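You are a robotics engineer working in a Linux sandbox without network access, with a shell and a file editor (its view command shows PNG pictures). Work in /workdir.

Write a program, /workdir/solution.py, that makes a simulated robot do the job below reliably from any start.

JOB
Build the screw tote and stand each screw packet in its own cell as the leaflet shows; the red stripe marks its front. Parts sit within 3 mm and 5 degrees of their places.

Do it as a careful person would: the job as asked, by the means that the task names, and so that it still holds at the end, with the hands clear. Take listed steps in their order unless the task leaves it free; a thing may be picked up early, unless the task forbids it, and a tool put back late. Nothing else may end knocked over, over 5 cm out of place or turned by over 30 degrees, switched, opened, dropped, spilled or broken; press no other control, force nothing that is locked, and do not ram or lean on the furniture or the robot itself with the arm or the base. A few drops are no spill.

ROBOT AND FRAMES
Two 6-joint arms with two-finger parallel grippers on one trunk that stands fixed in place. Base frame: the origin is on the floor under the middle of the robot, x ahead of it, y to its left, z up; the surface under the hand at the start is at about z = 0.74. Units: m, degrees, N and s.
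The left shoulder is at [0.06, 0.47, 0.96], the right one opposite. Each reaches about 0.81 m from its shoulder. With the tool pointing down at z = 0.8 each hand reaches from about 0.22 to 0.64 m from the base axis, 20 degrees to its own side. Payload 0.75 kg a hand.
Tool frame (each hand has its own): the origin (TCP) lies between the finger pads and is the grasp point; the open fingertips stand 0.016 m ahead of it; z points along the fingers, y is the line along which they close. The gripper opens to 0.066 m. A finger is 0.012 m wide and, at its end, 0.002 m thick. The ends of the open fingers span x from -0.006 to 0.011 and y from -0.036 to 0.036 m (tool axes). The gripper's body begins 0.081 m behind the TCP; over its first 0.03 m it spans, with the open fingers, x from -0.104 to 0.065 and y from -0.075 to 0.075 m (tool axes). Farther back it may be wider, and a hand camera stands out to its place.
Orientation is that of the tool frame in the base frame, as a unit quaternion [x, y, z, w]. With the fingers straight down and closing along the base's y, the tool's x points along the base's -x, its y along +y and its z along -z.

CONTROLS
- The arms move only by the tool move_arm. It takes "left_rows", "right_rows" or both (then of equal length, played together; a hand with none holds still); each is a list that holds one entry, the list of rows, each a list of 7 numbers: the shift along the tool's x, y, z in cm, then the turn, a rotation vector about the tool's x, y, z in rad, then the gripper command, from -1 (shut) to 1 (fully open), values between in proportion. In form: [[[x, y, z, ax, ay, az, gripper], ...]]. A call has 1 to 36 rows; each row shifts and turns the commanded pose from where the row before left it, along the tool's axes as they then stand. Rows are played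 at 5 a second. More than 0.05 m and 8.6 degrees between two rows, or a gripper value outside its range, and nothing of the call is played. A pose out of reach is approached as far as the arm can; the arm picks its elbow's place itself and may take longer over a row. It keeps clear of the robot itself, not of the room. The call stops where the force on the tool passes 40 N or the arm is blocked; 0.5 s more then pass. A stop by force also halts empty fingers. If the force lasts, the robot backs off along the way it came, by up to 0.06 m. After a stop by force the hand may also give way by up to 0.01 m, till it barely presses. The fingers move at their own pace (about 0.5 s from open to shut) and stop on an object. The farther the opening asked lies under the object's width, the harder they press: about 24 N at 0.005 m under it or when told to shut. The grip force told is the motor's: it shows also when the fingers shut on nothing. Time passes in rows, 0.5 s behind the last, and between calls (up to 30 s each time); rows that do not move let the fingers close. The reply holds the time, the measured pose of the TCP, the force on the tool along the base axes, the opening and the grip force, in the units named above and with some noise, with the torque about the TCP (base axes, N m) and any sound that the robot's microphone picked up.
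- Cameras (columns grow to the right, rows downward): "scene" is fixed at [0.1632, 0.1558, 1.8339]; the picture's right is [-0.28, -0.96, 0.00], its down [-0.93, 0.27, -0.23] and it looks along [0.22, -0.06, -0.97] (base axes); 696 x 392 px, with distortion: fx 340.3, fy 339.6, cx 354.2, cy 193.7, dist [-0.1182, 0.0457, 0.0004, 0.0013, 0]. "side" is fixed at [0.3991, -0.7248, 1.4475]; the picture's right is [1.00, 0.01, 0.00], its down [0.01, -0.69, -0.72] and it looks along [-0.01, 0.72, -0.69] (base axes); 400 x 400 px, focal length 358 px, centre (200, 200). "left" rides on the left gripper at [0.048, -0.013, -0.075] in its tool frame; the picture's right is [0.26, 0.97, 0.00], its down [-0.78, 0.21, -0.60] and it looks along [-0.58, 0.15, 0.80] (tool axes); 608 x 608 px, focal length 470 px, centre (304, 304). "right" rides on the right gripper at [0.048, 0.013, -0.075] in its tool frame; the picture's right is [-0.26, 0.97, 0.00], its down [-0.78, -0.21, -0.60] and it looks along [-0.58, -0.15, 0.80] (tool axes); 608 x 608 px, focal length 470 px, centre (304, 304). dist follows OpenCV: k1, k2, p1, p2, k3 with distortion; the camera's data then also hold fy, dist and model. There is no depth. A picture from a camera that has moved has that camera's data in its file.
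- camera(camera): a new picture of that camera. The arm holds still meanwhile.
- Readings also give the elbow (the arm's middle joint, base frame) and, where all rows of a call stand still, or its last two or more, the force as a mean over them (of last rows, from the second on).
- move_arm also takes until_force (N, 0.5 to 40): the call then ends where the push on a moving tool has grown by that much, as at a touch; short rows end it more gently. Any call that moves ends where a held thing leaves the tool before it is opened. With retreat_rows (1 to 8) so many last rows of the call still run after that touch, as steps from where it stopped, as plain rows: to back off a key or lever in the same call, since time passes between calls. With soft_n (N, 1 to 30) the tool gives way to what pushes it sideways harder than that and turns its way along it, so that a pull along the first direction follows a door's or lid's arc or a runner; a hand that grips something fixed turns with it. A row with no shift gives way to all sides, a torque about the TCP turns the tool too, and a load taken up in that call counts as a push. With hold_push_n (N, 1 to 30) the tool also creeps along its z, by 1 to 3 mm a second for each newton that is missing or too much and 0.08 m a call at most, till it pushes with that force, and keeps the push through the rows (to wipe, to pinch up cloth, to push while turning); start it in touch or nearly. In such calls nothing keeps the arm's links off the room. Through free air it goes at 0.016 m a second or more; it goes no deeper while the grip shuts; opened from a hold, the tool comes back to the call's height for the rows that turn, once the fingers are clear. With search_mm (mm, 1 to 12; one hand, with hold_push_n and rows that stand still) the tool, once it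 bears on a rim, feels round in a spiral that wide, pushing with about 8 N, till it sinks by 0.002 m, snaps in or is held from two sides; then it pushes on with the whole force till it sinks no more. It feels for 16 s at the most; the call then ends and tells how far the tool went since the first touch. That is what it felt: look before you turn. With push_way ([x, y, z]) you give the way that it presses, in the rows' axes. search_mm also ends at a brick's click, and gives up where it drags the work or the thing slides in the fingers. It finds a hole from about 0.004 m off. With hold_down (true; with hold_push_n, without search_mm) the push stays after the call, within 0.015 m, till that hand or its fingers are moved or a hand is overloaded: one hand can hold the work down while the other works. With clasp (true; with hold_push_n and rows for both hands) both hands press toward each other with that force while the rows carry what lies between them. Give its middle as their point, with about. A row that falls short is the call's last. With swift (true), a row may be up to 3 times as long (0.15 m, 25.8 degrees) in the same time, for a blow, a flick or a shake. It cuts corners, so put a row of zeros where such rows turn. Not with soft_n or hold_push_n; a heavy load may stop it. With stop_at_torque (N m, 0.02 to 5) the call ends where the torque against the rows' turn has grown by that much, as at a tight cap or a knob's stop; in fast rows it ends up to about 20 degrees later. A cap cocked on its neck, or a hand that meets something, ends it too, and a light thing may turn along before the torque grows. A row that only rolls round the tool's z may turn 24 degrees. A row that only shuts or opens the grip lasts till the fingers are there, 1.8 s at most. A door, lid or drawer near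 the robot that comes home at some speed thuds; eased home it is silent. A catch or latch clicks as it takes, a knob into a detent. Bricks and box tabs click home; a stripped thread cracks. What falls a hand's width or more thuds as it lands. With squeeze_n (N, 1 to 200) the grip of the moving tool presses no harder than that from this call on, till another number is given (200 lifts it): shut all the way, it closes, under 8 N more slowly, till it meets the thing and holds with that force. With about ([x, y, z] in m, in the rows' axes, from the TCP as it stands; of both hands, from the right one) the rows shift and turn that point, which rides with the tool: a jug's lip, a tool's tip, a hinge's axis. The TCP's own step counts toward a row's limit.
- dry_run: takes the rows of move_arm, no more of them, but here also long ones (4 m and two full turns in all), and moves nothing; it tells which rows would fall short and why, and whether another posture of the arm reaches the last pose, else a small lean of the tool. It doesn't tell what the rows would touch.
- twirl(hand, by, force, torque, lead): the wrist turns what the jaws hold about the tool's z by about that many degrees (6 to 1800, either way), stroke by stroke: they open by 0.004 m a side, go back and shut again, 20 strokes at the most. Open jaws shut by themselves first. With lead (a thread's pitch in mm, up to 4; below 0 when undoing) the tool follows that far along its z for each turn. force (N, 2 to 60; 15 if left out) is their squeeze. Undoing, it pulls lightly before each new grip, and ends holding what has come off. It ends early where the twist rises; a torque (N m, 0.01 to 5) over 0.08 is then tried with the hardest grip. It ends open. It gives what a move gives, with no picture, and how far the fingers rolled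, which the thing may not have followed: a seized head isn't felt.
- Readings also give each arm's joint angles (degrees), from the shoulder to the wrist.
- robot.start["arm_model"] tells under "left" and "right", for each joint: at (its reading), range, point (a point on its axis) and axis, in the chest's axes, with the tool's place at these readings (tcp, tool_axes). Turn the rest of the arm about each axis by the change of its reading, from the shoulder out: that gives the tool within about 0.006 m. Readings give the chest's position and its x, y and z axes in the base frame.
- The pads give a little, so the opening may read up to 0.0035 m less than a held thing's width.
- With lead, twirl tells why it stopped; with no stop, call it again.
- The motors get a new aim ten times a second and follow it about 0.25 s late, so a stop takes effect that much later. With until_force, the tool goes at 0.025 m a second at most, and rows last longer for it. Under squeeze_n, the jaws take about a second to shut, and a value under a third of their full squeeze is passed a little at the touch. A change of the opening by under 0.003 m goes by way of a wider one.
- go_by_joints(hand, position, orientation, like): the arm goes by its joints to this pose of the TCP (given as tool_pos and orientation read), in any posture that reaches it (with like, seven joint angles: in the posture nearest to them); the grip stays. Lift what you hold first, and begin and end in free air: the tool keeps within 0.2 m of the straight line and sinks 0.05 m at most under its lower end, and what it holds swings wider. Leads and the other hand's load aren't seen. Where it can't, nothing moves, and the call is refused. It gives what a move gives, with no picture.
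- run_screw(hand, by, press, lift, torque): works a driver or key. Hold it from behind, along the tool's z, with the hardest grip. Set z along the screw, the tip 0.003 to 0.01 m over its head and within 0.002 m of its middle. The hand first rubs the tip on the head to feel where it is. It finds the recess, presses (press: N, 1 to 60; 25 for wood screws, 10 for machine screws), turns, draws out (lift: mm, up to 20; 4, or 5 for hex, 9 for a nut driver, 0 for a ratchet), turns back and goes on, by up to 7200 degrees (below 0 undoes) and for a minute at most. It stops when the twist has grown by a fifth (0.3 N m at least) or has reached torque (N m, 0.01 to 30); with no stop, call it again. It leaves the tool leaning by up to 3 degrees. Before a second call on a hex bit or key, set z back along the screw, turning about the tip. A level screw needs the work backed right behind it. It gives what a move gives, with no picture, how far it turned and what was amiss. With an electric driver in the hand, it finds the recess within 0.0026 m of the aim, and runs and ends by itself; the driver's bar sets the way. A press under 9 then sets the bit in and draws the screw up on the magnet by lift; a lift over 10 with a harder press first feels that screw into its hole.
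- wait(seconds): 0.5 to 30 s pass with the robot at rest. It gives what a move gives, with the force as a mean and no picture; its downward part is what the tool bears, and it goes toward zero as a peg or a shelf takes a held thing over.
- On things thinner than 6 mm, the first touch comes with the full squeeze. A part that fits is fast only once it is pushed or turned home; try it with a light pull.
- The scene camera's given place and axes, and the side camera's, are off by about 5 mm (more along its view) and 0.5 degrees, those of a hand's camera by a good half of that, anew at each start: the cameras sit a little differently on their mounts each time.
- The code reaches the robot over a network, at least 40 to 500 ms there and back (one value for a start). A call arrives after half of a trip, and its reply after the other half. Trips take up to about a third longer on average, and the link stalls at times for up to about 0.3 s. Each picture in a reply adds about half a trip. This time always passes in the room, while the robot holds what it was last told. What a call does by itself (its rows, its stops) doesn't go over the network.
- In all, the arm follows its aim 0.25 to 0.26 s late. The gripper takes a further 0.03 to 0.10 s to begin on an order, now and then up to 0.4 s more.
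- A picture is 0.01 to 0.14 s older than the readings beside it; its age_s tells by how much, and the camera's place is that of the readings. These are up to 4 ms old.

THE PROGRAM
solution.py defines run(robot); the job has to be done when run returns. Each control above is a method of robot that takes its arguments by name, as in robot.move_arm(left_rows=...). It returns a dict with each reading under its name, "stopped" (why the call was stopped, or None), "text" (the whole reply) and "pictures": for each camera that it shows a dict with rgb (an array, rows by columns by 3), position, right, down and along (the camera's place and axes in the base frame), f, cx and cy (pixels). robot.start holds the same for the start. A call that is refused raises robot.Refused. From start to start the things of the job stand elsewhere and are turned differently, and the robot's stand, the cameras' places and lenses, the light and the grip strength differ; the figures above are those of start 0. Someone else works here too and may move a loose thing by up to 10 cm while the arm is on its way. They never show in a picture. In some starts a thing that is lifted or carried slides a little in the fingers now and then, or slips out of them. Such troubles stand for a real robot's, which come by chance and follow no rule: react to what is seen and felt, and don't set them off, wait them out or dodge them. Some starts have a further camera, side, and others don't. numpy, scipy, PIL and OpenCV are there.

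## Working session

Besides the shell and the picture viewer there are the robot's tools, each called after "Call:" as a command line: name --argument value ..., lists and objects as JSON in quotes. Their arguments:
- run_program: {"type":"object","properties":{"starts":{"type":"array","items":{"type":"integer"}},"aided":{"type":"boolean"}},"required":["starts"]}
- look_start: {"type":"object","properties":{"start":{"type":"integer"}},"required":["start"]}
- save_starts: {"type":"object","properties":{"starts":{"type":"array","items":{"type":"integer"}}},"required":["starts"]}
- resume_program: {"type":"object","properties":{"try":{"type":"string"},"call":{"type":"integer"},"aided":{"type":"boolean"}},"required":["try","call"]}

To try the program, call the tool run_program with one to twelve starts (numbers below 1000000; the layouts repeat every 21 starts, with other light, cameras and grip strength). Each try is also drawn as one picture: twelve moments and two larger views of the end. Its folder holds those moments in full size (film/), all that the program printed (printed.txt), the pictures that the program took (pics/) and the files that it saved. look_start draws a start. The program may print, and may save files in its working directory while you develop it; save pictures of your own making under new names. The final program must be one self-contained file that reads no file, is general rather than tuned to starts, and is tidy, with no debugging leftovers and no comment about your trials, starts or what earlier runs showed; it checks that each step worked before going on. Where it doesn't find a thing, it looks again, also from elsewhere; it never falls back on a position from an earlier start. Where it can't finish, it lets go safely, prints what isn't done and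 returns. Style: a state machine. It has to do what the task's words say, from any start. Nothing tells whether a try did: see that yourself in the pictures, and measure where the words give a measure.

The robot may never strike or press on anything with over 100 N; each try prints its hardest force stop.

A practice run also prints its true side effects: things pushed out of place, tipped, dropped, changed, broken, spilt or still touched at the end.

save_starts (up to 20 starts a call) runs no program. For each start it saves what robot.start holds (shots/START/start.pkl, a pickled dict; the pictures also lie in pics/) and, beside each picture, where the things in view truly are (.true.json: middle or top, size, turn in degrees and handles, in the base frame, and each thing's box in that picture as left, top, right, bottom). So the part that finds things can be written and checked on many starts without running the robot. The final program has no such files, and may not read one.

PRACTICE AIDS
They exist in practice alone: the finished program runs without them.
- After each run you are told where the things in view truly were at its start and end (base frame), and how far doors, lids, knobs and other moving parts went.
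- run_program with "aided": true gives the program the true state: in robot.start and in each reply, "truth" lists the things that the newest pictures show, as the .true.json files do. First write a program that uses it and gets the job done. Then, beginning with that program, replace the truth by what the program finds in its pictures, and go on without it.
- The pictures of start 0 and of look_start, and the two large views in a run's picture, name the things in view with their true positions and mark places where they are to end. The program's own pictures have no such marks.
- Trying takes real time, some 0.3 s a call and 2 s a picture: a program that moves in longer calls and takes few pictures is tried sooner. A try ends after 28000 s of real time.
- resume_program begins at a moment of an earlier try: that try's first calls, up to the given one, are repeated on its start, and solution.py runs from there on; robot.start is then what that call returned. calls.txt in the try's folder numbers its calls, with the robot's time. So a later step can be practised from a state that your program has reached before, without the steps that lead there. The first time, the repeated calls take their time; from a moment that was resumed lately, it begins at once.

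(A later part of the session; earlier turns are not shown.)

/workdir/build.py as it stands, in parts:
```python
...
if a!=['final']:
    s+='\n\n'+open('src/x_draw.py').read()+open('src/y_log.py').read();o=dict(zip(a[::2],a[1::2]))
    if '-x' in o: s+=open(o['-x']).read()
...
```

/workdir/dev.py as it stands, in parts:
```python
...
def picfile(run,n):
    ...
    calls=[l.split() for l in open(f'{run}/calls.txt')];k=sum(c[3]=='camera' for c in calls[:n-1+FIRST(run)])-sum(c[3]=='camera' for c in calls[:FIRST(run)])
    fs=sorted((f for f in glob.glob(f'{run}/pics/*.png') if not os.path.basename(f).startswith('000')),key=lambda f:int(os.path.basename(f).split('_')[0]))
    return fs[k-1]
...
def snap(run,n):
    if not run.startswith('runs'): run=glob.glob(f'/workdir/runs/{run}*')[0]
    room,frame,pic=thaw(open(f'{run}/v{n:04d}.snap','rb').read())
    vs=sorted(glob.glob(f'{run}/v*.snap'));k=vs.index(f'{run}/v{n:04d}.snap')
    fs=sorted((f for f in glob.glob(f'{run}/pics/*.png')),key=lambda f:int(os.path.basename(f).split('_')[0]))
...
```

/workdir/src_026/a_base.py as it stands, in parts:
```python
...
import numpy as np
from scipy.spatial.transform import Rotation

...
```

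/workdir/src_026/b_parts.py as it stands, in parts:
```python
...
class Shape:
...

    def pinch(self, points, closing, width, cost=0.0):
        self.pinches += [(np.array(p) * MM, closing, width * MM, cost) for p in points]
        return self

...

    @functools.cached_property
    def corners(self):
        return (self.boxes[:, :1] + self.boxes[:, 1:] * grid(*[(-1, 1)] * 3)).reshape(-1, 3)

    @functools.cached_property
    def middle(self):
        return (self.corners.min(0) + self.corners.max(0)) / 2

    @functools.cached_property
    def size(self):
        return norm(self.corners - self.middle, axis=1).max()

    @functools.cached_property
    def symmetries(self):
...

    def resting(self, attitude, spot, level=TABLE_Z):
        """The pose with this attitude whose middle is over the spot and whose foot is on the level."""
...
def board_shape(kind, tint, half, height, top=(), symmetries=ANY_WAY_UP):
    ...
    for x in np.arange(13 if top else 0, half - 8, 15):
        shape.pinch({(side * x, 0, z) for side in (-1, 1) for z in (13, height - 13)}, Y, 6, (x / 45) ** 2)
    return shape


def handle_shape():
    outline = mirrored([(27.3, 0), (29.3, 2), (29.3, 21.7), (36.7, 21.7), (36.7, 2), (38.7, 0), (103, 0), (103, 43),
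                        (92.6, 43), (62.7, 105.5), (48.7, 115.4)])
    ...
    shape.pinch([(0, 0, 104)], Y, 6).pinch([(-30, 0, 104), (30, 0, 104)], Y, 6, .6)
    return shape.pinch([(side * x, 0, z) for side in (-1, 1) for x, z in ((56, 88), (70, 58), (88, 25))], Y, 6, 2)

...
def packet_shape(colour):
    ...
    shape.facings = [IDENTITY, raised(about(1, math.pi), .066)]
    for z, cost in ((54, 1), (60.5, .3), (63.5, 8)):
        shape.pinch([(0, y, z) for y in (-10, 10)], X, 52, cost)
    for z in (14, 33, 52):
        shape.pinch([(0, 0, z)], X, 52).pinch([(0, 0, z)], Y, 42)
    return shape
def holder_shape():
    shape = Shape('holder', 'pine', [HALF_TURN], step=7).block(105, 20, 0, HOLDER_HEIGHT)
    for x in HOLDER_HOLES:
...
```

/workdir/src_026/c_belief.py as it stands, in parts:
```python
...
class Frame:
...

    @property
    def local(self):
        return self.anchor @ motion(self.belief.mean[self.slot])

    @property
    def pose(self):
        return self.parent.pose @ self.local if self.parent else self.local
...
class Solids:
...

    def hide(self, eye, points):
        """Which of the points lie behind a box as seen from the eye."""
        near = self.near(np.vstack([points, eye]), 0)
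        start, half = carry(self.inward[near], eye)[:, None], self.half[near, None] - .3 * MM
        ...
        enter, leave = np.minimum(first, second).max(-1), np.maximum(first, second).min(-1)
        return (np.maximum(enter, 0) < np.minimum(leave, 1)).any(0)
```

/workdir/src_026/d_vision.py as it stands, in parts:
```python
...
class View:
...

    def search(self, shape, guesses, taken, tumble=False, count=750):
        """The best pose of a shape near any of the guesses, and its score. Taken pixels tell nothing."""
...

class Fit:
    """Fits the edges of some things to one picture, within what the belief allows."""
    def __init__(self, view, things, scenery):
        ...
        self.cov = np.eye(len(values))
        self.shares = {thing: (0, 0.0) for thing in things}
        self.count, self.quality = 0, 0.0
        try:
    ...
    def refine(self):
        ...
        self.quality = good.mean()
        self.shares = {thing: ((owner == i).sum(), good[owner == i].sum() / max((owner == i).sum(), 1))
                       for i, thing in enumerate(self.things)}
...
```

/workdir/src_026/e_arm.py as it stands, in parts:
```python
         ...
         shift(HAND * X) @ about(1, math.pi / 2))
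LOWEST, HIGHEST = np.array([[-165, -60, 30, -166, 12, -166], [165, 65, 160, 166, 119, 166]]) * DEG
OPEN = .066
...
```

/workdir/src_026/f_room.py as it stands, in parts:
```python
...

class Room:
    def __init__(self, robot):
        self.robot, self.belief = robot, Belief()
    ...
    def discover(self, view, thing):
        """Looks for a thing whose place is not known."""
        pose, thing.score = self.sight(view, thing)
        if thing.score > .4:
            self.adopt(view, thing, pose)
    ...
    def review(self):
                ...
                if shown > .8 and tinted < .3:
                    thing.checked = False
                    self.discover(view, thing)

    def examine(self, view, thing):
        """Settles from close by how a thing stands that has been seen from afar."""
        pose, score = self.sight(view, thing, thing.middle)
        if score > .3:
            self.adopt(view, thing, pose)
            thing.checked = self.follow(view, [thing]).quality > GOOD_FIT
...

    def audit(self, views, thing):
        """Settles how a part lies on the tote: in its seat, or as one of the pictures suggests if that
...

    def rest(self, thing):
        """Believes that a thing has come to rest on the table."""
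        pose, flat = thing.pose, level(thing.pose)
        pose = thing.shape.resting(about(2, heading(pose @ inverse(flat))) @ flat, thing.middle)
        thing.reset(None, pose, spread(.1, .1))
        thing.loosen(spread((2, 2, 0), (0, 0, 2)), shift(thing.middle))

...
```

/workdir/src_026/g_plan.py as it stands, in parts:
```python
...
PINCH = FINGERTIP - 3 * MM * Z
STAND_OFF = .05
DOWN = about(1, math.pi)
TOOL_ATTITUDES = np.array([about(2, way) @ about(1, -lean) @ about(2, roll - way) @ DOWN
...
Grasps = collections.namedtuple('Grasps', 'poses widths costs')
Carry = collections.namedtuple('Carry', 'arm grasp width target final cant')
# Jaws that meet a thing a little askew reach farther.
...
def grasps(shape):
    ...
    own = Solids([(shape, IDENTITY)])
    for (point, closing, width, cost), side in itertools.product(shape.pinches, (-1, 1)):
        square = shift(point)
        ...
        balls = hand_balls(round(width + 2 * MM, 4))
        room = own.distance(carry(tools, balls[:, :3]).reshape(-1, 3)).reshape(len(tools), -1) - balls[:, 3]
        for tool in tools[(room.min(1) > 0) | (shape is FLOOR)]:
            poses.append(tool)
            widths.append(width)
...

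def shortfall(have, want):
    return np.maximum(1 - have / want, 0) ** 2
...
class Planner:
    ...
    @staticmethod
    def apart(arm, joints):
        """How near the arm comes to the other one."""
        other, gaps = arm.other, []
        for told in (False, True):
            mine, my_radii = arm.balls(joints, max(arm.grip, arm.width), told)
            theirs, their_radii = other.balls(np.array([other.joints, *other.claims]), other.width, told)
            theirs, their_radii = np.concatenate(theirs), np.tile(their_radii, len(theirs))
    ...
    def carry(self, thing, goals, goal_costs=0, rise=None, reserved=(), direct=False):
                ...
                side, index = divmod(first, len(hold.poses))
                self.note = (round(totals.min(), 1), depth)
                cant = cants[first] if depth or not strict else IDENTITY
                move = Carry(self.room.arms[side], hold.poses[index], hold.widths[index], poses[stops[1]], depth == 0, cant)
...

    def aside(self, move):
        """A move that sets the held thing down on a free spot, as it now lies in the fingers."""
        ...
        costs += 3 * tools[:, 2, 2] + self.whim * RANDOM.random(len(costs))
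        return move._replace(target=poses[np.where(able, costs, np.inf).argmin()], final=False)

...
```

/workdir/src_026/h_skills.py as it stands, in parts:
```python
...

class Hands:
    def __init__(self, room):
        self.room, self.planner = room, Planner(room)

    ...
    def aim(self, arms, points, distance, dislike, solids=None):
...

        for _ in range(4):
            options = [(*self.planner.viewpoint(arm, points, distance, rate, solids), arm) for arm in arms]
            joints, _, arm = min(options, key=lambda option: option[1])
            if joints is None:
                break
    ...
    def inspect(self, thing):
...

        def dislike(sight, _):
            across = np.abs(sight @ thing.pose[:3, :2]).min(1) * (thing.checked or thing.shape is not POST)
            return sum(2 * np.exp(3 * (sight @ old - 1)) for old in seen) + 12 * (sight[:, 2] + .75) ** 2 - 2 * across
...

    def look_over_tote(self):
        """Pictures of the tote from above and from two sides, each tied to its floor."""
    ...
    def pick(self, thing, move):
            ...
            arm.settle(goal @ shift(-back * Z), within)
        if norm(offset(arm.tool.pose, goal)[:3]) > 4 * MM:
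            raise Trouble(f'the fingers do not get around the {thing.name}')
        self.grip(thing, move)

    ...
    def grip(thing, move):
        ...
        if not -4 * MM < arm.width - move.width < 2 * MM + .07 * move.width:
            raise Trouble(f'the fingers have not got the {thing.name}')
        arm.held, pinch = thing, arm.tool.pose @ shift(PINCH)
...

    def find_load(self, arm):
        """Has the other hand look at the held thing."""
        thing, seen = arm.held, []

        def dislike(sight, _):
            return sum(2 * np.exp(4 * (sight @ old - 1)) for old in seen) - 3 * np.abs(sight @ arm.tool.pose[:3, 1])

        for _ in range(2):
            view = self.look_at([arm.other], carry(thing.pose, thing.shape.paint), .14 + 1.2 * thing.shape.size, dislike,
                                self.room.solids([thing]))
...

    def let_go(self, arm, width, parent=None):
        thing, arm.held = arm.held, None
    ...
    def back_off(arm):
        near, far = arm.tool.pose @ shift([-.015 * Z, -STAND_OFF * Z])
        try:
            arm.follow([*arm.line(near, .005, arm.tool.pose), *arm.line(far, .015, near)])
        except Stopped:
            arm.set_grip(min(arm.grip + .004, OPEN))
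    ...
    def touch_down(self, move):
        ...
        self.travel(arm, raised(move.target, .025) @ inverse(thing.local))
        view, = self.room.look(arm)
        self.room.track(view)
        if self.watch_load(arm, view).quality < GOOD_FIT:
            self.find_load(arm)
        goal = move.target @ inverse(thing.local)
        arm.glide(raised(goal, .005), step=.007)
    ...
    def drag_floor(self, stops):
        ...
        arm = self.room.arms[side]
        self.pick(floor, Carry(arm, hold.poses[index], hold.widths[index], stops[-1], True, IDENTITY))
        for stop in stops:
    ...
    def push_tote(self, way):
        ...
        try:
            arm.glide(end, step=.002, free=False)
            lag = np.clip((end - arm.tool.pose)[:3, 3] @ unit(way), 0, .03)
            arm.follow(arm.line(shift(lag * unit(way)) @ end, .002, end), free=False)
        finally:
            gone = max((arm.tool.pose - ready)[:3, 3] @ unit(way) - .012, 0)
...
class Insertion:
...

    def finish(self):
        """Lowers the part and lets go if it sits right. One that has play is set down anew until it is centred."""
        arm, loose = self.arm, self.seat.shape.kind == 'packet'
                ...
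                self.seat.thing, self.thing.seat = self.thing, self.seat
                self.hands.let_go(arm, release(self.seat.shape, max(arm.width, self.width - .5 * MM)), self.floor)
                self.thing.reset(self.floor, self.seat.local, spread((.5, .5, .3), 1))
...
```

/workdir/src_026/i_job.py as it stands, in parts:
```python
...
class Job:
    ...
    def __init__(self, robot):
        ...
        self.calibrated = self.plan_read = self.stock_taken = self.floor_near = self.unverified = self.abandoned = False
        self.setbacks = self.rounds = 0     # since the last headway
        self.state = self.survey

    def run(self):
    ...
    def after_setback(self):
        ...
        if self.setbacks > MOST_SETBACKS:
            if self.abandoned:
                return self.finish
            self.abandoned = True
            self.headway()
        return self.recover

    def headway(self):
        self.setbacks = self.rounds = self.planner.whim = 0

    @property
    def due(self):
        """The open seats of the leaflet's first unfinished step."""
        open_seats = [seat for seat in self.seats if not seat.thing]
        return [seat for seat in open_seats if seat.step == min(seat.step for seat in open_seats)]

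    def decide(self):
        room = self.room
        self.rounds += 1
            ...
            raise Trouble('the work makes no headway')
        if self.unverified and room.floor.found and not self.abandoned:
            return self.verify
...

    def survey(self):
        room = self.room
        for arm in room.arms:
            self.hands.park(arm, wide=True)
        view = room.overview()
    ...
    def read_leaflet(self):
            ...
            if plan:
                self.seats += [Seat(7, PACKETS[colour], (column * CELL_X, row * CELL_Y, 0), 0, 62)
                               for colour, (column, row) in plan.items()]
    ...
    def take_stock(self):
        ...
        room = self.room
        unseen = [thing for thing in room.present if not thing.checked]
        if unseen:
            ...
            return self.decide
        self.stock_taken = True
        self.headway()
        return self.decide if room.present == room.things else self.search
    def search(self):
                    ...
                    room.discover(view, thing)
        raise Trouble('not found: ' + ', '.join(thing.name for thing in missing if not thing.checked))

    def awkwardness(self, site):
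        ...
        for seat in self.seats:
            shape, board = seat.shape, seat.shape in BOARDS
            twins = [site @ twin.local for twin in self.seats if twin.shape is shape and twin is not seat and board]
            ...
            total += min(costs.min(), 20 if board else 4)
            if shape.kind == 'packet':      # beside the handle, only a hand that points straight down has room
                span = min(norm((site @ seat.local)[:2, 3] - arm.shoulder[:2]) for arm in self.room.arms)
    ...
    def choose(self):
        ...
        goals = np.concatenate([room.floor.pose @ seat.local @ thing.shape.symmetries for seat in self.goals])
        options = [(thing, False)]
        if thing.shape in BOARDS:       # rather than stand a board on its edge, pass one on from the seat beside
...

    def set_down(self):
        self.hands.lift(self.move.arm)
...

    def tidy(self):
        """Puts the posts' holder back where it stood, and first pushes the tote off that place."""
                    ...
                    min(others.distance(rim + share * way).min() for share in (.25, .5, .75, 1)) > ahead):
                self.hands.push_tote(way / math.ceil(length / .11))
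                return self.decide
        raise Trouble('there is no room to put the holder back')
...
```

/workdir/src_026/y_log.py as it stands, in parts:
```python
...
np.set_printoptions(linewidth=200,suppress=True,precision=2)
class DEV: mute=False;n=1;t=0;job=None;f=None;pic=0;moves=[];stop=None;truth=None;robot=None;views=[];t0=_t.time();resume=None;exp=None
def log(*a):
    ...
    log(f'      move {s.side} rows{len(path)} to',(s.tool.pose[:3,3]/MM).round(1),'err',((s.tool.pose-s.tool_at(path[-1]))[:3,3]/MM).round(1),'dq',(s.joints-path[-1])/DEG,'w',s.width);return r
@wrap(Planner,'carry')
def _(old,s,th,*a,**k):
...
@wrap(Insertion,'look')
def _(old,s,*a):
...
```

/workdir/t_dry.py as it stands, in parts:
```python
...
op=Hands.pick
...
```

```bash
cd /workdir; cat > t.py <<'E'
from ed import sub
sub('e','[165, 65, 160,','[165, 69, 160,')
sub('b','''        self.pinches += [(np.array(p) * MM, closing, width * MM, cost) for p in points]
''','''        """Spots for the fingers. On a face, given by its normal, they reach in with their very tips only."""
        self.pinches += [(np.array(p) * MM, closing, width * MM, cost, face) for p in points]
''','def pinch(self, points, closing, width, cost=0.0):','def pinch(self, points, closing, width, cost=0.0, face=None):',
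'''(x / 45) ** 2)
    return shape
''','''(x / 45) ** 2)
    for x, side in grid(np.arange(-90, 91, 15), (-1, 1)):
        if 10 * bool(top) <= abs(x) < half - 8:
            shape.pinch([(x, 3 * side, height / 2)], Z, height, 1 + (x / 45) ** 2, side * Y)
    return shape
''',
'''    return shape.pinch([(side * x, 0, z) for side in (-1, 1) for x, z in ((56''','''    for x, side in grid((-20, 0, 20), (-1, 1)):
        shape.pinch([(x, 3 * side, 106.5)], Z, 17.8, 1, side * Y)
    return shape.pinch([(side * x, 0, z) for side in (-1, 1) for x, z in ((10, 14), (56''',
'''    for z, cost in ((54, 1), (60.5, .3), (63.5, 8)):
        shape.pinch([(0, y, z) for y in (-10, 10)], X, 52, cost)
    for z in (14, 33, 52):
        shape.pinch([(0, 0, z)], X, 52).pinch''','''    for z, cost, face in ((54, 1, None), (60.5, .3, None), (66, 8, Z)):
        shape.pinch([(0, y, z) for y in (-10, 10)], X, 52, cost, face)
    for z in (14, 33, 52):
        shape.pinch([(0, 0, z)], X, 52).pinch''',
"Shape('holder', 'pine', [HALF_TURN], step=7)","Shape('holder', 'pine', [HALF_TURN], [0], step=7)")
sub('c',('    def hide(self, eye','        near = self.near(np.vstack'),'''    def free_share(self, eye, points):
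        """How much of the way from the eye to each point is free."""
''','''        return (np.maximum(enter, 0) < np.minimum(leave, 1)).any(0)''','''        return np.where(np.maximum(enter, 0) < leave, enter, 1).min(0, initial=1)

    def hide(self, eye, points):
        """Which of the points lie behind a box as seen from the eye."""
        return self.free_share(eye, points) < 1''',
'''    @property
    def facing_known''','''    @property
    def may_lean(self):
        return self.astray and len(self.shape.attitudes) > 1

    @property
    def facing_known''')
sub('d',('    def search(self, shape','class Fit'),'''    def veil(self, solids):
        """The depth at which each pixel meets the solids or the table."""
        camera, size = self.frame.pose, (self.limit + 1) // 4
        points = self.ground(grid(range(size[1]), range(size[0]))[:, ::-1] * 4 + 1.5, TABLE_Z - .005)
        depth = carry(inverse(camera), points)[:, 2] * solids.free_share(camera[:3, 3], points)
        depth = cv2.erode(depth.reshape(size[::-1]), np.ones((3, 3)))
        return np.where(self.covered, -np.inf, cv2.resize(depth, self.limit + 1, interpolation=cv2.INTER_NEAREST))

    def fill(self, shape, poses, veil):
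        """How well the tints suit a shape at each of the poses. What lies behind the veil tells nothing."""
        dabs = some(len(shape.paint), 70)
        points = carry(inverse(self.frame.pose) @ poses, shape.paint[dabs])
        at = self.index(self.project(points))
        return np.where(points[..., 2] > veil[at], .35, self.tints[(shape.paint_tint[dabs], *at)]).mean(1)

    def match(self, shape, poses, veil, blur):
        """How well the edges and the tints suit a shape at each of the poses."""
        points, normals, faces, side = self.outline(shape, poses, some(len(shape.edges), 170))
        pixels, weight = self.project(points), faces * (.5 + .5 * np.abs(side))
        near = np.where(points[..., 2] > veil[self.index(pixels)], .3, self.nearness(pixels, normals, blur))
        return dot(near, weight) / (weight.sum(1) + 1e-9) * self.fill(shape, poses, veil)

    def search(self, shape, guesses, taken, count=750):
        """The best level pose of a shape near any of the guesses, and its score. Taken pixels tell nothing."""
        pixel = np.median(norm(guesses[:, :3, 3] - self.frame.pose[:3, 3], axis=1)) / self.focal[0]
        veil = np.where(self.covered | taken, -np.inf, np.inf)
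        return anneal(guesses, lambda poses, blur: self.match(shape, poses, veil, blur),
                      lambda poses, blur: shape.shaken(poses, blur * pixel * np.array([1, 1, 0, 0, 0, 1])),
                      np.geomspace(max(2.5, .14 * shape.size / pixel), 1.2, 5), count)


''',"        self.shares = {thing: (0, 0.0) for thing in things}\n","",
('''        self.shares = {thing: ((owner''','''
    @property
    def merit'''),'')
sub('b','''    def resting(self''','''    def shaken(self, poses, sizes):
        """The poses after random shifts and turns in the room's axes, each of which moves the shape by about its size."""
        steps = RANDOM.normal(size=(len(poses), 6)) * sizes
        arm, middle = rotate(poses, self.corners - self.middle), carry(poses, self.middle)
        steps[:, 3:] /= np.sqrt((dot(arm, arm)[..., None] - arm ** 2).max(1))
        return shift(middle) @ motion(steps) @ shift(-middle) @ poses

    def resting(self''')
sub('f','''        pose, thing.score = self.sight(view, thing)
        if thing.score > .4:''','''        pose, score = self.sight(view, thing)
        if score > .4:''',
'''        """Settles from close by how a thing stands that has been seen from afar."""
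''','''        """Settles from close by how a thing stands that has been seen from afar."""
        if thing.may_lean:
            return False
''',
('    def audit(self','    def rest(self'),'''    def agreement(self, views, thing):
        """Fits a thing to several pictures, and says how well it suits them all."""
        fits = [self.follow(view, [thing]) for view in views]
        return (sum(fit.count * fit.quality for fit in fits) + 15) / (sum(fit.count for fit in fits) + 20)

    def audit(self, views, thing):
        """Settles how a part lies on the tote: in its seat, or as one of the pictures suggests if that
        suits all of them clearly better. Says whether the part is there at all."""
        loose = thing.shape.kind == 'packet'
        if not loose and sum(len(view.visible(thing.shape, thing.pose, self.solids())) > 12 for view in views) < 2:
            return True
        play = spread((.7, .7, .1), (.3, .3, 1)) if loose else spread((.5, .5, .3), 1)
        slacks = [spread((size, size, .1), (.3, .3, size)) if loose else spread((.5, .5, 2 * size), (1, size, 1))
                  for size in (2, 4)]

        def rate(local):
            thing.reset(self.floor, local, play)
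            return self.agreement(views, thing)

        options = [(rate(thing.seat.local) + (.02 if loose else .15), thing.seat.local)]
        for view, slack in itertools.product(views, slacks * int(options[0][0] < .9)):
            thing.reset(self.floor, thing.seat.local, slack)
            if self.follow(view, [thing]).quality > GOOD_FIT:
                local = thing.local
                options.append((rate(local), local))
        return rate(max(options, key=lambda option: option[0])[1]) > .25

    def locate(self, views, thing):
        """Settles how a thing lies that has fallen near its last place, on whatever it may lean."""
        last = thing.pose
        pose, score = Fall(views, thing, self.solids([thing])).search()
        thing.reset(None, pose, spread(1, 1.5))
        thing.facing[:] = 0
        thing.checked = score > .3 and self.agreement(views, thing) > GOOD_FIT
        if not thing.checked:
            thing.reset(None, last, spread(1, 1))
        elif np.abs(carry(thing.pose - self.settled(thing), thing.shape.corners)).max() < 3 * MM:
            self.rest(thing)
            self.agreement(views, thing)

    @staticmethod
    def settled(thing):
        """The nearest pose in which the thing rests on the table."""
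        flat = level(thing.pose)
        return thing.shape.resting(about(2, heading(thing.pose @ inverse(flat))) @ flat, thing.middle)

''',
('''        pose, flat = thing.pose, level(thing.pose)''','''        thing.loosen(spread((2, 2, 0)'''),'''        thing.reset(None, self.settled(thing), spread(.1, .1))
''',
'''class Room:
''','''class Fall:
    """The search for a fallen thing in several pictures at once."""
    CELL, CELLS = .003, 80      # of the map of heights, to each side

    def __init__(self, views, thing, solids):
        self.shape, self.heading = thing.shape, heading(thing.pose)
        self.centre = thing.middle * [1, 1, 0] + TABLE_Z * Z
        self.views = [(view, view.veil(solids)) for view in views]
        self.pixel = np.mean([norm(view.frame.pose[:3, 3] - self.centre) / view.focal[0] for view in views])
        steps, zenith = np.arange(-self.CELLS, self.CELLS + 1) * self.CELL, 50
        free = solids.free_share(self.centre + zenith * Z, self.centre + grid(steps, steps, [0]))
        self.relief = (TABLE_Z + zenith * (1 - free)).reshape(len(steps), -1).astype(np.float32)
        self.flips = shift(self.shape.middle) @ np.array([IDENTITY, *ANY_WAY_UP]) @ shift(-self.shape.middle)

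    def height(self, poses):
        """How far the thing would hover over what lies under it."""
        points = carry(poses, np.vstack([self.shape.edges[some(len(self.shape.edges), 120), 0], self.shape.paint[::3]]))
        cells = (points - self.centre)[..., 1::-1] / self.CELL + self.CELLS
        return (points[..., 2] - sample(self.relief, cells, cv2.INTER_NEAREST)).min(1)

    def guesses(self, attitude, count=4000):
        def scatter(*sizes):
            return RANDOM.normal(size=(count, 3)) * RANDOM.choice(sizes, (count, 1)) * [1, 1, 0]

        poses = shift(self.centre + scatter(.025, .05)) @ turn(scatter(0, .15, .5)) @ about(2, self.heading + scatter(.4, 3)[:, 0])
        poses = poses @ attitude @ shift(-self.shape.middle) @ RANDOM.choice(self.flips, count)
        poses = raised(poses, -self.height(poses))
        fill = np.mean([view.fill(self.shape, poses, veil) for view, veil in self.views], 0)
        return poses[np.argsort(.3 * RANDOM.random(count) - fill)[:count // 6]]

    def rate(self, poses, blur):
        match = np.mean([view.match(self.shape, poses, veil, blur) for view, veil in self.views], 0)
        return match / (1 + (np.maximum(self.height(poses), 0) / (.008 + blur * self.pixel)) ** 2)

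    def shake(self, poses, blur):
        flips = RANDOM.choice(self.flips, len(poses), p=(.85, .05, .05, .05))
        return self.shape.shaken(poses @ flips, blur * self.pixel * RANDOM.choice((.2, .5, 1.3), (len(poses), 6)))

    def search(self):
        blurs = np.geomspace(max(2.5, .1 * self.shape.size / self.pixel), 1.2, 12)
        options = [anneal(np.concatenate([self.guesses(attitude) for _ in range(6)]), self.rate, self.shake, blurs, 1250)
                   for attitude in self.shape.attitudes]
        return max(options, key=lambda option: option[1])


class Room:
''')
E
python3 t.py; sed -n '40,200p' src/a_base.py | grep -E "^def " | tr '\n' ' '; cat > t1.py <<'E'
from dev import *
vs=[]
for n in (515,518,521):
    room,v=snap('026_start100006',n) if 0 else (None,None)
    run='runs/026_start100006';room,frame,pic=thaw(open(f'{run}/v{n:04d}.snap','rb').read())
    k=sorted(glob.glob(f'{run}/v*.snap'),key=lambda f:int(os.path.basename(f)[1:-5])).index(f'{run}/v{n:04d}.snap')
    fs=sorted((f for f in glob.glob(f'{run}/pics/*.png') if not os.path.basename(f).startswith('000')),key=lambda f:int(os.path.basename(f).split('_')[0]))
    print(fs[k],frame.parent and frame.parent.parent.parent.side)
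    pic['rgb']=cv2.imread(fs[k])[...,::-1].copy();v=room.view(pic,frame);th=[b for b in room.boards if b.astray][0];room.track(v,[th]);vs.append((v,v.frame.pose))
for (v,p),st in zip(vs,room.stands): st.reset(None,p,spread(.5,.1));v.frame=st
vs=[v for v,_ in vs]
job=thaw(open(run+'/s0506_recover.snap','rb').read());last=job.thing.pose;print(last[:3,3])
for i in range(3):
    th.reset(None,last,spread(1,1));t=time.time();p,s=Fall(vs,th,room.solids([th])).search();print(carry(p,th.shape.middle)/MM,p[2,:3],s,time.time()-t)
room.locate(vs,th);print(th.checked,th.middle/MM,[Fit(v,[th],room.present).quality for v in vs])
mont([draw(v,room.present) for v in vs],3,.7)
E
OMP_NUM_THREADS=1 python3 t1.py
```

```text
def dot(a, b): def shift(v): def turn(rotation_vector): def about(axis, angle): def motion(six): def inverse(pose): def offset(start, end): def rotate(pose, vectors): def carry(pose, points): def adjoint(pose): def raised(pose, height): def heading(pose): def spread(millimetres, degrees): def grid(*axes): runs/026_start100006/pics/557_left.png left
runs/026_start100006/pics/560_left.png left
runs/026_start100006/pics/563_left.png left
[0.42 0.17 0.84]
[385.32 257.85 763.58] [ 0.2  -0.98  0.01] 0.6763575823073379 4.239784002304077
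[385.4  258.38 763.23] [ 0.2   0.98 -0.02] 0.6715195807698203 4.090295314788818
[385.42 258.01 763.18] [ 0.2   0.98 -0.01] 0.6851834597257273 3.9921767711639404
True [385.25 257.8  763.17] [np.float64(1.0), np.float64(0.990909090909091), np.float64(0.9469026548672567)]
```

```bash
cd /workdir; cat > t.py <<'E'
from ed import sub
sub('f','scatter(.025, .05)','scatter(.035, .07)','CELL, CELLS = .003, 80 ','CELL, CELLS = .003, 100')
sub('g',"Carry = collections.namedtuple('Carry', 'arm grasp width target final cant')",
"""# One hand's part in moving a thing. It ends at the target, or else the other hand takes over with the onward one.
Carry = collections.namedtuple('Carry', 'arm grasp width target final cant onward', defaults=(IDENTITY, None))""",
'STAND_OFF = .05\n','STAND_OFF, NIP = .05, 4.3 * MM\n',
'for (point, closing, width, cost), side in','for (point, closing, width, cost, face), side in',
('        room = own.distance(','            poses.append(tool)'),'''        middles = carry(tools, balls[:, :3])
        if face is None:
            usable = ((own.distance(middles) - balls[:, 3]).min(1) > 0) | (shape is FLOOR)
        else:
            usable = tools[:, :3, 2] @ face < -.7
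            tools = shift(np.outer((balls[:, 3] - (middles - point) @ face).max(1) - NIP, face)) @ tools
        for tool in tools[usable]:
''',
'''def shortfall(''','''@functools.cache
def clashes(shape):
    """For each two grasps, what speaks against both hands having them at once."""
    hold = grasps(shape)
    spans = np.sign(ROUGH_HAND[:, 1:2]) * (ROUGH_HAND[:, 2:3] > -.06) * Y * hold.widths[:, None, None] / 2
    middles = np.einsum('nij,nkj->kni', hold.poses[:, :3, :3], ROUGH_HAND[:, :3] + spans) + hold.poses[:, :3, 3]
    gaps = np.inf
    for (a, radius_a), (b, radius_b) in itertools.product(zip(middles, ROUGH_HAND[:, 3]), repeat=2):
        gaps = np.minimum(gaps, cdist(a, b) - radius_a - radius_b)
    return np.where(gaps > ARMS_APART + .006, 10 * shortfall(gaps, .07), np.inf)


def shortfall(''',
'''

@functools.cache
def grasps''','''ROUGH_HAND = np.array([*[(x, side * y, z, radius) for side in (-1, 1) for x, y, z, radius in
                         ((3, 3, 8, 8), (0, 13, -30, 20), (0, 62, -82, 24))],
                       (45, 0, -90, 35), (-80, 0, -117, 34), (0, 0, -115, 48), (0, 0, -190, 50)]) * MM
ARMS_APART = .034


@functools.cache
def grasps''',
'''    def apart(arm, joints):
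        """How near the arm comes to the other one."""
        other, gaps = arm.other, []
''','''    def apart(arm, joints, postures=None):
        """How near the arm comes to the other one, where it is or in these postures."""
        other, gaps = arm.other, []
        postures = np.array([other.joints, *other.claims]) if postures is None else postures
''','other.balls(np.array([other.joints, *other.claims]), other.width, told)','other.balls(postures, other.width, told)',
'''                self.note = (round(totals.min(), 1), depth)
''','',
'''    def aside(self''','''    def relay(self, thing, goals, rise):
        """The first move of the cheapest way to seat a thing by passing it from hand to hand, once or twice."""
        shape, solids, hold = thing.shape, self.room.solids([thing]), grasps(thing.shape)
        take = self.crowding(shape, thing.pose, self.ease(shape, thing.pose[None])[0], solids, opening).reshape(2, -1)
        ends = np.array([self.crowding(shape, goal, ease, solids, release, rise).reshape(2, -1)
                         for goal, ease in zip(goals, self.ease(shape, goals))])
        layers = [1.5 * ends.min(0)]
        for _ in range(2):
            onward = [(clashes(shape) + costs).min(1) for costs in layers[-1][::-1]]
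            layers.append(onward + hold.costs + 3 + self.whim * RANDOM.random(take.shape))
        totals = take - hold.costs + layers[1:]
        if not np.isfinite(totals.min()):
            raise Trouble(f'no way is found to pass the {thing.name} on')

        def move(depth, side, index):
            own = self.room.arms[side], hold.poses[index], hold.widths[index]
            if depth == 0:
                return Carry(*own, goals[ends[:, side, index].argmin()], True)
            taken = (clashes(shape)[index] + layers[depth - 1][1 - side]).argmin()
            return Carry(*own, thing.pose, False, onward=move(depth - 1, 1 - side, taken))

        passes, *first = np.unravel_index(totals.argmin(), totals.shape)
        return move(passes + 1, *first)

    def meeting(self, move):
        """Joint angles at which the other arm best offers what it holds to the hand that makes this move."""
        taker, giver = move.arm, move.arm.other
        solids, steps = self.room.solids([giver.held]), shift([0 * Z, -STAND_OFF * Z])[:, None]
        tools = (shift(grid((.3, .4, .5), (-.1, 0, .1), (.86, .93, 1.0)))[:, None] @ TOOL_ATTITUDES).reshape(-1, 4, 4)
        across = tools @ giver.held.local @ move.grasp
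        offers, takes = giver.solve(tools @ steps), taker.solve(across @ steps)
        leeway = np.minimum(giver.leeway(offers), taker.leeway(takes)).min(0)
        costs = 4 * shortfall(leeway, 30 * DEG) + 10 * tools[:, 2, 3] + (1 + tools[:, 2, 2]) ** 2 + (1 + across[:, 2, 2]) ** 2
        costs = np.where(leeway > 4 * DEG, costs + self.whim * RANDOM.random(len(costs)), np.inf)
        best, least = None, np.inf
        for i in np.argsort(costs)[:400]:
            if costs[i] >= least:
                break
            near, ready = self.apart(taker, takes[:, i], offers[:, i])
            cost = costs[i] + 10 * shortfall(near, .055)
            if near > ARMS_APART and ready > .05 and cost < least and min(
                    self.clearance(giver, offers[:, i], solids).min(), self.gap(taker, takes[:, i], OPEN, solids).min()) > .02:
                best, least = offers[0, i], cost
        if best is None:
            raise Trouble(f'the hands find no place to pass the {giver.held.name} on')
        return best

    def aside(self''')
sub('a','from scipy.spatial.transform','from scipy.spatial.distance import cdist\nfrom scipy.spatial.transform')
sub('h','''        for _ in range(4):
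            if thing.checked and thing.facing_known:
                return
''','''        if thing.may_lean and not thing.checked:
            room.locate(self.look_round(thing), thing)
        for _ in range(4):
            if thing.facing_known if thing.checked else thing.may_lean:
                break
''',
('    def look_over_tote','    def pick('),'''    def views_of(self, points, distance, solids):
        """Pictures from above and then from ever other sides."""
        seen = []

        def dislike(sight, _):
            return sum(3 * np.exp(3 * (sight @ old - 1)) for old in seen) + 12 * (sight[:, 2] + (.75 if seen else 1.1)) ** 2

        while True:
            view = self.look_at(self.room.arms, points, distance, dislike, solids)
            seen.append(unit(points.mean(0) - view.frame.pose[:3, 3]))
            yield view

    def look_round(self, thing):
        """Pictures of the place where a thing has come down, each fixed in the room."""
        room, views = self.room, []
        points = thing.middle * [1, 1, 0] + grid((-.05, 0, .05), (-.05, 0, .05), [TABLE_Z + .025])
        for stand, view in zip(room.stands, self.views_of(points, .24 + thing.shape.size, room.solids([thing]))):
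            thing.found = False
            room.track(view)
            thing.found = True
            stand.reset(None, view.frame.pose, spread(.4, .08))
            view.frame = stand
            views.append(view)
        return views

    def look_over_tote(self):
        """Pictures of the tote, each tied to its floor."""
        room, floor, views = self.room, self.room.floor, []
        points = carry(floor.pose, grid((-POST_X, 0, POST_X), (-POST_Y, POST_Y), [POST_TOP]) * MM)
        frame = [thing for thing in room.family(floor) if thing.shape.kind != 'packet']
        for view in itertools.islice(self.views_of(points, .24, room.solids(room.family(floor))), len(room.stands) + 2):
            floor.loosen(spread((.5, .5, .1), (.1, .1, .3)))
            if room.follow(view, frame, NUDGED).quality > GOOD_FIT:
                stand = room.stands[len(views)]
                stand.reset(floor, inverse(floor.pose) @ view.frame.pose, spread(.1, .02))
                view.frame = stand
                views.append(view)
                if stand is room.stands[-1]:
                    return views
        floor.checked = False
        raise Trouble('the tote is not where it was seen')

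''',
'''        if norm(offset(arm.tool.pose, goal)[:3]) > 4 * MM:
''','''        if norm(offset(arm.tool.pose, goal)[:3]) > 4 * MM:
            thing.checked = False
''',
'''            raise Trouble(f'the fingers have not got''','''            thing.checked = False
            raise Trouble(f'the fingers have not got''',
('    def find_load','        def dislike(sight, _):\n            return sum(2 * np.exp(4'),'''    def find_load(self, arm):
        """Looks at the held thing, if need be with the other hand's camera too."""
        thing, seen = arm.held, []
        view, = self.room.look(arm)
        self.room.track(view)

''',
('''        for _ in range(2):
            view = self.look_at([arm.other]''','    def let_go'),'''        while self.watch_load(arm, view).quality < GOOD_FIT and len(seen) < 2:
            view = self.look_at([arm.other], carry(thing.pose, thing.shape.paint), .14 + 1.2 * thing.shape.size, dislike,
                                self.room.solids([thing]))
            seen.append(unit(thing.middle - view.frame.pose[:3, 3]))

    def take_over(self, move):
        """Brings the hands together, and has the empty one grip what the other holds."""
        giver = move.arm.other
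        self.find_load(giver)
        self.park(move.arm)
        move.arm.set_grip(opening(giver.held.shape, move.width))
        if not self.reach(giver, self.planner.meeting(move)):
            raise Trouble(f'the {giver.side} arm finds no free path')
        self.watch_load(giver, *self.room.look(giver))
        self.pick(giver.held, move)
        giver.held = None

    def withdraw(self, arm):
        """Takes the hand off a thing that the other one holds."""
        arm.set_grip(min(arm.width + .014, OPEN))
        self.back_off(arm)
        self.park(arm)

''',
('        near, far = arm.tool.pose @','        except Stopped'),'''        """Draws the open hand back; the slow start takes up the joints' slack, so that it does not swerve."""
        start, taut, near, far = arm.tool.pose @ shift(-np.outer([0, .001, .013, STAND_OFF], Z))
        try:
            arm.follow([*arm.line(taut, .0006, start), *arm.line(near, .0031, taut), *arm.line(far, .015, near)])
''',
('''        view, = self.room.look(arm)
        self.room.track(view)
        if self.watch_load''','        goal = move.target @'),'        self.find_load(arm)\n',
'stops[-1], True, IDENTITY))','stops[-1], True))',
'''            arm.glide(end, step=.002, free=False)
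            lag = np.clip((end - arm.tool.pose)[:3, 3] @ unit(way), 0, .03)
            arm.follow(arm.line(shift(lag * unit(way)) @ end, .002, end), free=False)
''','''            shares = (1 - np.cos(np.linspace(0, math.pi, 3 + int(norm(way) / PUSH_STEP)))) / 2
            stroke = shift(np.outer(shares - 1, way + .008 * unit(way)) + .008 * unit(way)) @ end
            arm.follow([*arm.line(stroke[0], .005, ready), *arm.solve(stroke[1:])], free=False)
''',
'''

class Hands:''','''PUSH_STEP = .01     # in a slower push the tote judders, and the packets wander


class Hands:''',
'''release(self.seat.shape, max(arm.width, self.width - .5 * MM)), self.floor)''','''self.parting(), self.floor)''',
'''    def finish(self):
        """Lowers''','''    def parting(self):
        """How wide the fingers leave the seated part: wider than they must, where there is room."""
        arm, solids = self.arm, self.room.solids([self.thing])
        least = release(self.seat.shape, max(arm.width, self.width - .5 * MM))
        widths = np.arange(least, self.width + 9 * MM, 1.7 * MM)
        gaps = np.array([self.planner.gap(arm, arm.joints, width, solids) for width in widths])
        return widths[gaps > np.clip(gaps[0] - .3 * MM, 0, .008)].max(initial=least)

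    def finish(self):
        """Lowers''')
sub('i','''        self.setbacks = self.rounds = 0     # since the last headway
''','''        self.setbacks = self.rounds = 0     # since the last headway
        self.milestones = set()
''',
'''            self.headway()
        return self.recover

    def headway(self):
        self.setbacks = self.rounds = self.planner.whim = 0
''','''            self.headway('abandoned')
        return self.recover

    def headway(self, milestone):
        if milestone not in self.milestones:
            self.milestones.add(milestone)
            self.setbacks = self.rounds = self.planner.whim = 0
''',
'''                self.seats += [Seat(7, PACKETS''','''                # The middle cells come first, while the fingers still have room beside them.
                self.seats += [Seat(7 + abs(column), PACKETS''',
'''thing in room.present if not thing.checked]''','''thing in room.present if not (thing.checked or thing.parent)]''',
'''        self.stock_taken = True
        self.headway()''','''        self.stock_taken = True
        self.headway('stock')''',
'''        raise Trouble('not found: ''','''        room.phantoms.clear()
        raise Trouble('not found: ''',
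('''            shape, board = seat.shape''','''            if shape.kind == 'packet':  '''),'''            shape = seat.shape
            costs = self.planner.ease(shape, np.array([thing.pose for thing in self.room.things if thing.shape is shape]))
            costs += self.planner.ease(shape, site @ seat.local @ shape.symmetries).min(0)
            total += min(costs.min(), 8 if shape in BOARDS else 4)
''',
'''            self.headway()
        return self.decide

    def choose''','''            self.headway('floor')
        return self.decide

    def choose''',
('        options = [(thing, False)]','    def set_down'),'''        self.thing, rise = thing, self.goals[0].entry + .015
        plans = [functools.partial(self.planner.carry, direct=thing.shape in BOARDS), self.planner.relay, self.planner.carry]
        for plan in plans[::-1 if self.setbacks > 5 else 1]:
            with contextlib.suppress(Trouble):
                self.move = plan(thing, goals, rise=rise)
                return self.pick
        raise Trouble(f'no way is found to seat the {thing.name}')

    def pick(self):
        self.hands.pick(self.thing, self.move)
        if self.thing.seat:
            self.thing.seat.thing = self.thing.seat = None
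        return self.carry_on

    def carry_on(self):
        if self.move.onward:
            return self.hand_over
        return self.insert if self.goals and self.move.final else self.set_down

    def hand_over(self):
        giver = self.move.arm
        self.hands.lift(giver)
        self.hands.take_over(self.move.onward)
        self.move = self.move.onward
        self.hands.withdraw(giver)
        return self.carry_on

''',
'''        self.headway()
        return self.decide

    def verify''','''        self.headway((sum(not seat.thing for seat in self.seats), sum(seat.mended for seat in self.seats)))
        return self.decide

    def verify''',
('''        for arm in room.arms:
            if arm.other.held and''','    def tidy'),'''        self.stock_taken &= self.setbacks > 3
        for arm in sorted(room.arms, key=lambda arm: bool(arm.held)):
            thing = arm.held
            self.unverified |= bool(thing) and len(room.family(room.floor)) > 1 and norm(thing.middle - room.floor.middle) < .2
            if thing and arm.width < .5 * self.move.width:
                thing.attach(None)
                thing.astray, thing.checked, arm.held = True, False, None
            elif thing is room.floor:
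                self.hands.let_go(arm, opening(FLOOR, self.move.width))
                room.rest(thing)
                thing.checked = False
            elif thing and thing.shape in BOARDS and self.move.final and self.setbacks % 3:
                return self.regrip      # a board that is let go on its edge may fall flat
            elif thing:
                self.move = self.planner.aside(self.move)
                return self.set_down
            if self.planner.gap(arm, arm.joints, arm.width, room.solids([thing])) < .012:
                arm.set_grip(max(arm.grip, min(arm.width + .008, OPEN)))
                self.hands.back_off(arm)
            if arm.other.held and self.planner.apart(arm, arm.joints) < .06:
                self.hands.park(arm)
        return self.decide

''',
('''        if self.unverified and room.floor.found''','''    def survey'''),'''        if self.abandoned:
            return self.tidy
        if not self.calibrated:
            return self.calibrate if room.floor.found else self.survey
        if not self.plan_read:
            return self.read_leaflet
        if not self.stock_taken:
            return self.take_stock
        if not room.floor.found:
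            return self.search
        if self.unverified:
            return self.verify
        if not self.due:
            return self.tidy
        return self.choose if self.floor_near else self.make_room

''',
'''                self.hands.push_tote(way / math.ceil(length / .11))
''','''                self.unverified = True
                self.hands.push_tote(way / math.ceil(length / .11))
''')
sub('g',"return move._replace(target=poses[np.where(able, costs, np.inf).argmin()], final=False)","return move._replace(target=poses[np.where(able, costs, np.inf).argmin()], final=False, onward=None)")
sub('y',"""@wrap(Planner,'carry')
def _(old,s,th,*a,**k):""","""def _plan(old,s,th,*a,**k):""",",m.final,s.note,",",m.final,[(x.arm.side[0],*(carry(x.grasp,PINCH)/MM).round().tolist()) for x in (m.onward,m.onward and m.onward.onward) if x],",
"@wrap(Insertion,'look')","""wrap(Planner,'carry')(_plan);wrap(Planner,'relay')(_plan)
@wrap(Room,'locate')
def _(old,s,views,th):
    open(f'l{DEV.n:04d}.snap','wb').write(freeze((s,th,[v.n for v in views],[v.covered for v in views]),DEV.robot))
    a=th.middle;DEV.mute=True;old(s,views,th);DEV.mute=False
    log('  LOCATE',th.name,th.checked,f'{DEV.score:.2f}',(a/MM).round(),'->',(th.middle/MM).round(),th.pose[2,:3],[round(float(Fit(v,[th],s.present).quality),2) for v in views])
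    cv2.imwrite(f'l{DEV.n:04d}.jpg',np.hstack([draw(v,s.present,focus=[th]) for v in views]))
@wrap(Fall,'search')
def _(old,s):
    r=old(s);DEV.score=r[1];return r
@wrap(Insertion,'look')""",
"'decide','after_setback')","'decide','after_setback','carry_on')",
"if DEV.stop and DEV.stop(s,name):","if DEV.stop and DEV.stop(s,name) or _t.time()-DEV.t0>DEV.limit:","class DEV: ","class DEV: limit=3600;")
open('src/x_draw.py','a').write('Job.milestones=set()\n')
E
python3 t.py; python3 build.py && python3 smoke.py
sed -i 's/^Room.audit=.*/Room.audit=lambda *a:True/' t_dry.py
export OMP_NUM_THREADS=1 OPENBLAS_NUM_THREADS=1; time (for d in runs/026* runs/025_start4[2345]; do ls $d/s*make_room.snap|head -1; done | xargs -P2 -n1 python3 t_dry.py)
```

```text
smoke ok 9
100006 posL posR raiL raiR purR holL floL15 posL45 posR posR posL divL divL lonL lonL shoL shoL30 hanL raiL15 raiR15 redR30 bluR30* bluL15 oraR greR purR yelR30* yelR push[70.  0.] push[60.  0.] holL | open 0 real~22min cpu39
100013 posL posL posL raiL purR oraR redR15 holL floL posL15 posL posL posL30 divL divL lonL lonL shoL shoL15 hanL raiL15 raiL15 yelL45 purR greR oraR30* oraL15 bluR45* bluL redR30* redL15 push[70.  0.] push[60.  0.] holL | open 0 real~23min cpu39
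100014 posR raiL5 holR floL15 posL posR30 posR posR30 divL divL lonL lonL15 shoL shoL30 hanL raiR15* raiR15 raiL15 bluR30* bluL15 oraR greR yelR redR30 purR push[80.  0.] holR | open 0 real~20min cpu36
100015 posL redR holL15 floL30 posL posR15 posR45* posR posL divL divL lonL shoL lonL shoL30 hanL raiL15 raiR15 bluR30* bluL15 purR yelR15 redR30 oraR greR15 push[95.  0.] push[90.  0.] holL15 | open 0 real~21min cpu39
100017 posR posR raiL greR holL floL15 posR posR posL posR15 divL divL lonL lonL shoL shoL30 hanL raiL15 raiR15 redR purR30* purL15 oraR30* oraR bluR greR30* greL15 yelR45* yelL push[95.  0.] push[80.  0.] holL | open 0 real~23min cpu41
100016 posL posL raiR15 raiL15 purR holL floR15 posL posR15 posL posL15 divL divL lonL lonL shoL shoL30 hanL raiR15 raiL15 purR oraR !apart1 bluR30* bluL15 greR redR30 yelR push[70.  0.] push[60.  0.] holL | open 0 real~21min cpu47
100019 posR raiL raiR holR floL15 posR posL posR posR30 divL divL lonL lonL15 shoL shoL45 hanL15 raiR15 raiL15 yelR15 oraR greR30* greR bluR30* bluL15 redR30 purR push[90.  0.] push[80.  0.] holR | open 0 real~22min cpu40
100018 posR posL raiR raiR10 holL floL30 floL15 posL posR posR posL divL divL lonL shoL lonL shoL30 hanL raiR15 raiR15* raiL15 purR oraR bluR30* bluL15 greR redR30 yelR push[70.  0.] push[60.  0.] holL | open 0 real~24min cpu44
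100020 posL15 posR raiL raiL purR greR holR30 floL15 posR1/0 posL posR posL divL divL lonL lonL15 shoL shoL30 hanL15 raiL15 raiL30 yelR15 oraR redR30 purR bluR30* bluL30 greR push[90.  0.] push[80.  0.] holR30 | open 0 real~22min cpu41
100021 posR15 raiL bluR holL floL15 posL posR posR30 posL60* posL divL divL lonL lonL15 shoL shoL30 hanL raiR15 raiL15 greR purR yelR15 redR15 oraR bluR30* bluL15 push[90.  0.] push[90.  0.] holL | open 0 real~22min cpu42
100022 posR posL raiR raiL greR holL floL posR posR posL15 posL divL divL lonL lonL shoL shoL30 hanL raiR15 raiL15 redR30 bluR30* bluL15 yelR purR30* purR oraR15* oraR !apart6 greR push[65.  0.] push[60.  0.] holL | open 0 real~22min cpu43
100023 posR raiR raiL5 holL floL15 posR posR posR15 posL divL divL lonL lonL shoL shoL30 hanL raiR15 raiL15 purR greR redR30 bluR30* bluL15 yelR oraR push[70.  0.] push[60.  0.] holL | open 0 real~21min cpu45
42 posR raiL5 raiR holL floL15 posR posR posR15 posL divL divL lonL lonL shoL shoL30 hanL raiR15 raiL15 purR greR redR30 bluR30* bluL15 yelR oraR push[65.  0.] push[60.  0.] holL | open 0 real~22min cpu39
43 posL raiR raiL5 yelR holL floL15 posR1/0 posR15 posL posL divL divL lonL lonL15 shoL shoL30 hanL raiR15 raiL15 bluR30* bluL15 greR redR30* redL15 purR oraR30* oraR yelR push[70.  0.] push[60.  0.] holL | open 0 real~22min cpu41
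44 posL posL posR raiL holR floR15 posL posR posL posL45 divL divL15 lonL lonL15 shoL shoL* shoR105/0 hanL15 raiR15 raiL15 yelR15 bluR30* bluL15 oraR greR purR30* purR redR push[90.  0.] push[80.  0.] holR | open 0 real~21min cpu42
45 raiR raiL greR15 holL floL15 posL posL posL15 posL30 divL divL lonL lonL15 shoL shoL30 hanL raiR15 raiL15 redR30* redL30 yelR15 oraR30* oraL30* oraL purR46* purR bluR45* bluL15 greR push[90.  0.] push[80.  0.] holL | open 0 real~22min cpu50
real	5m47.186s
user	10m47.104s
sys	0m26.888s
```

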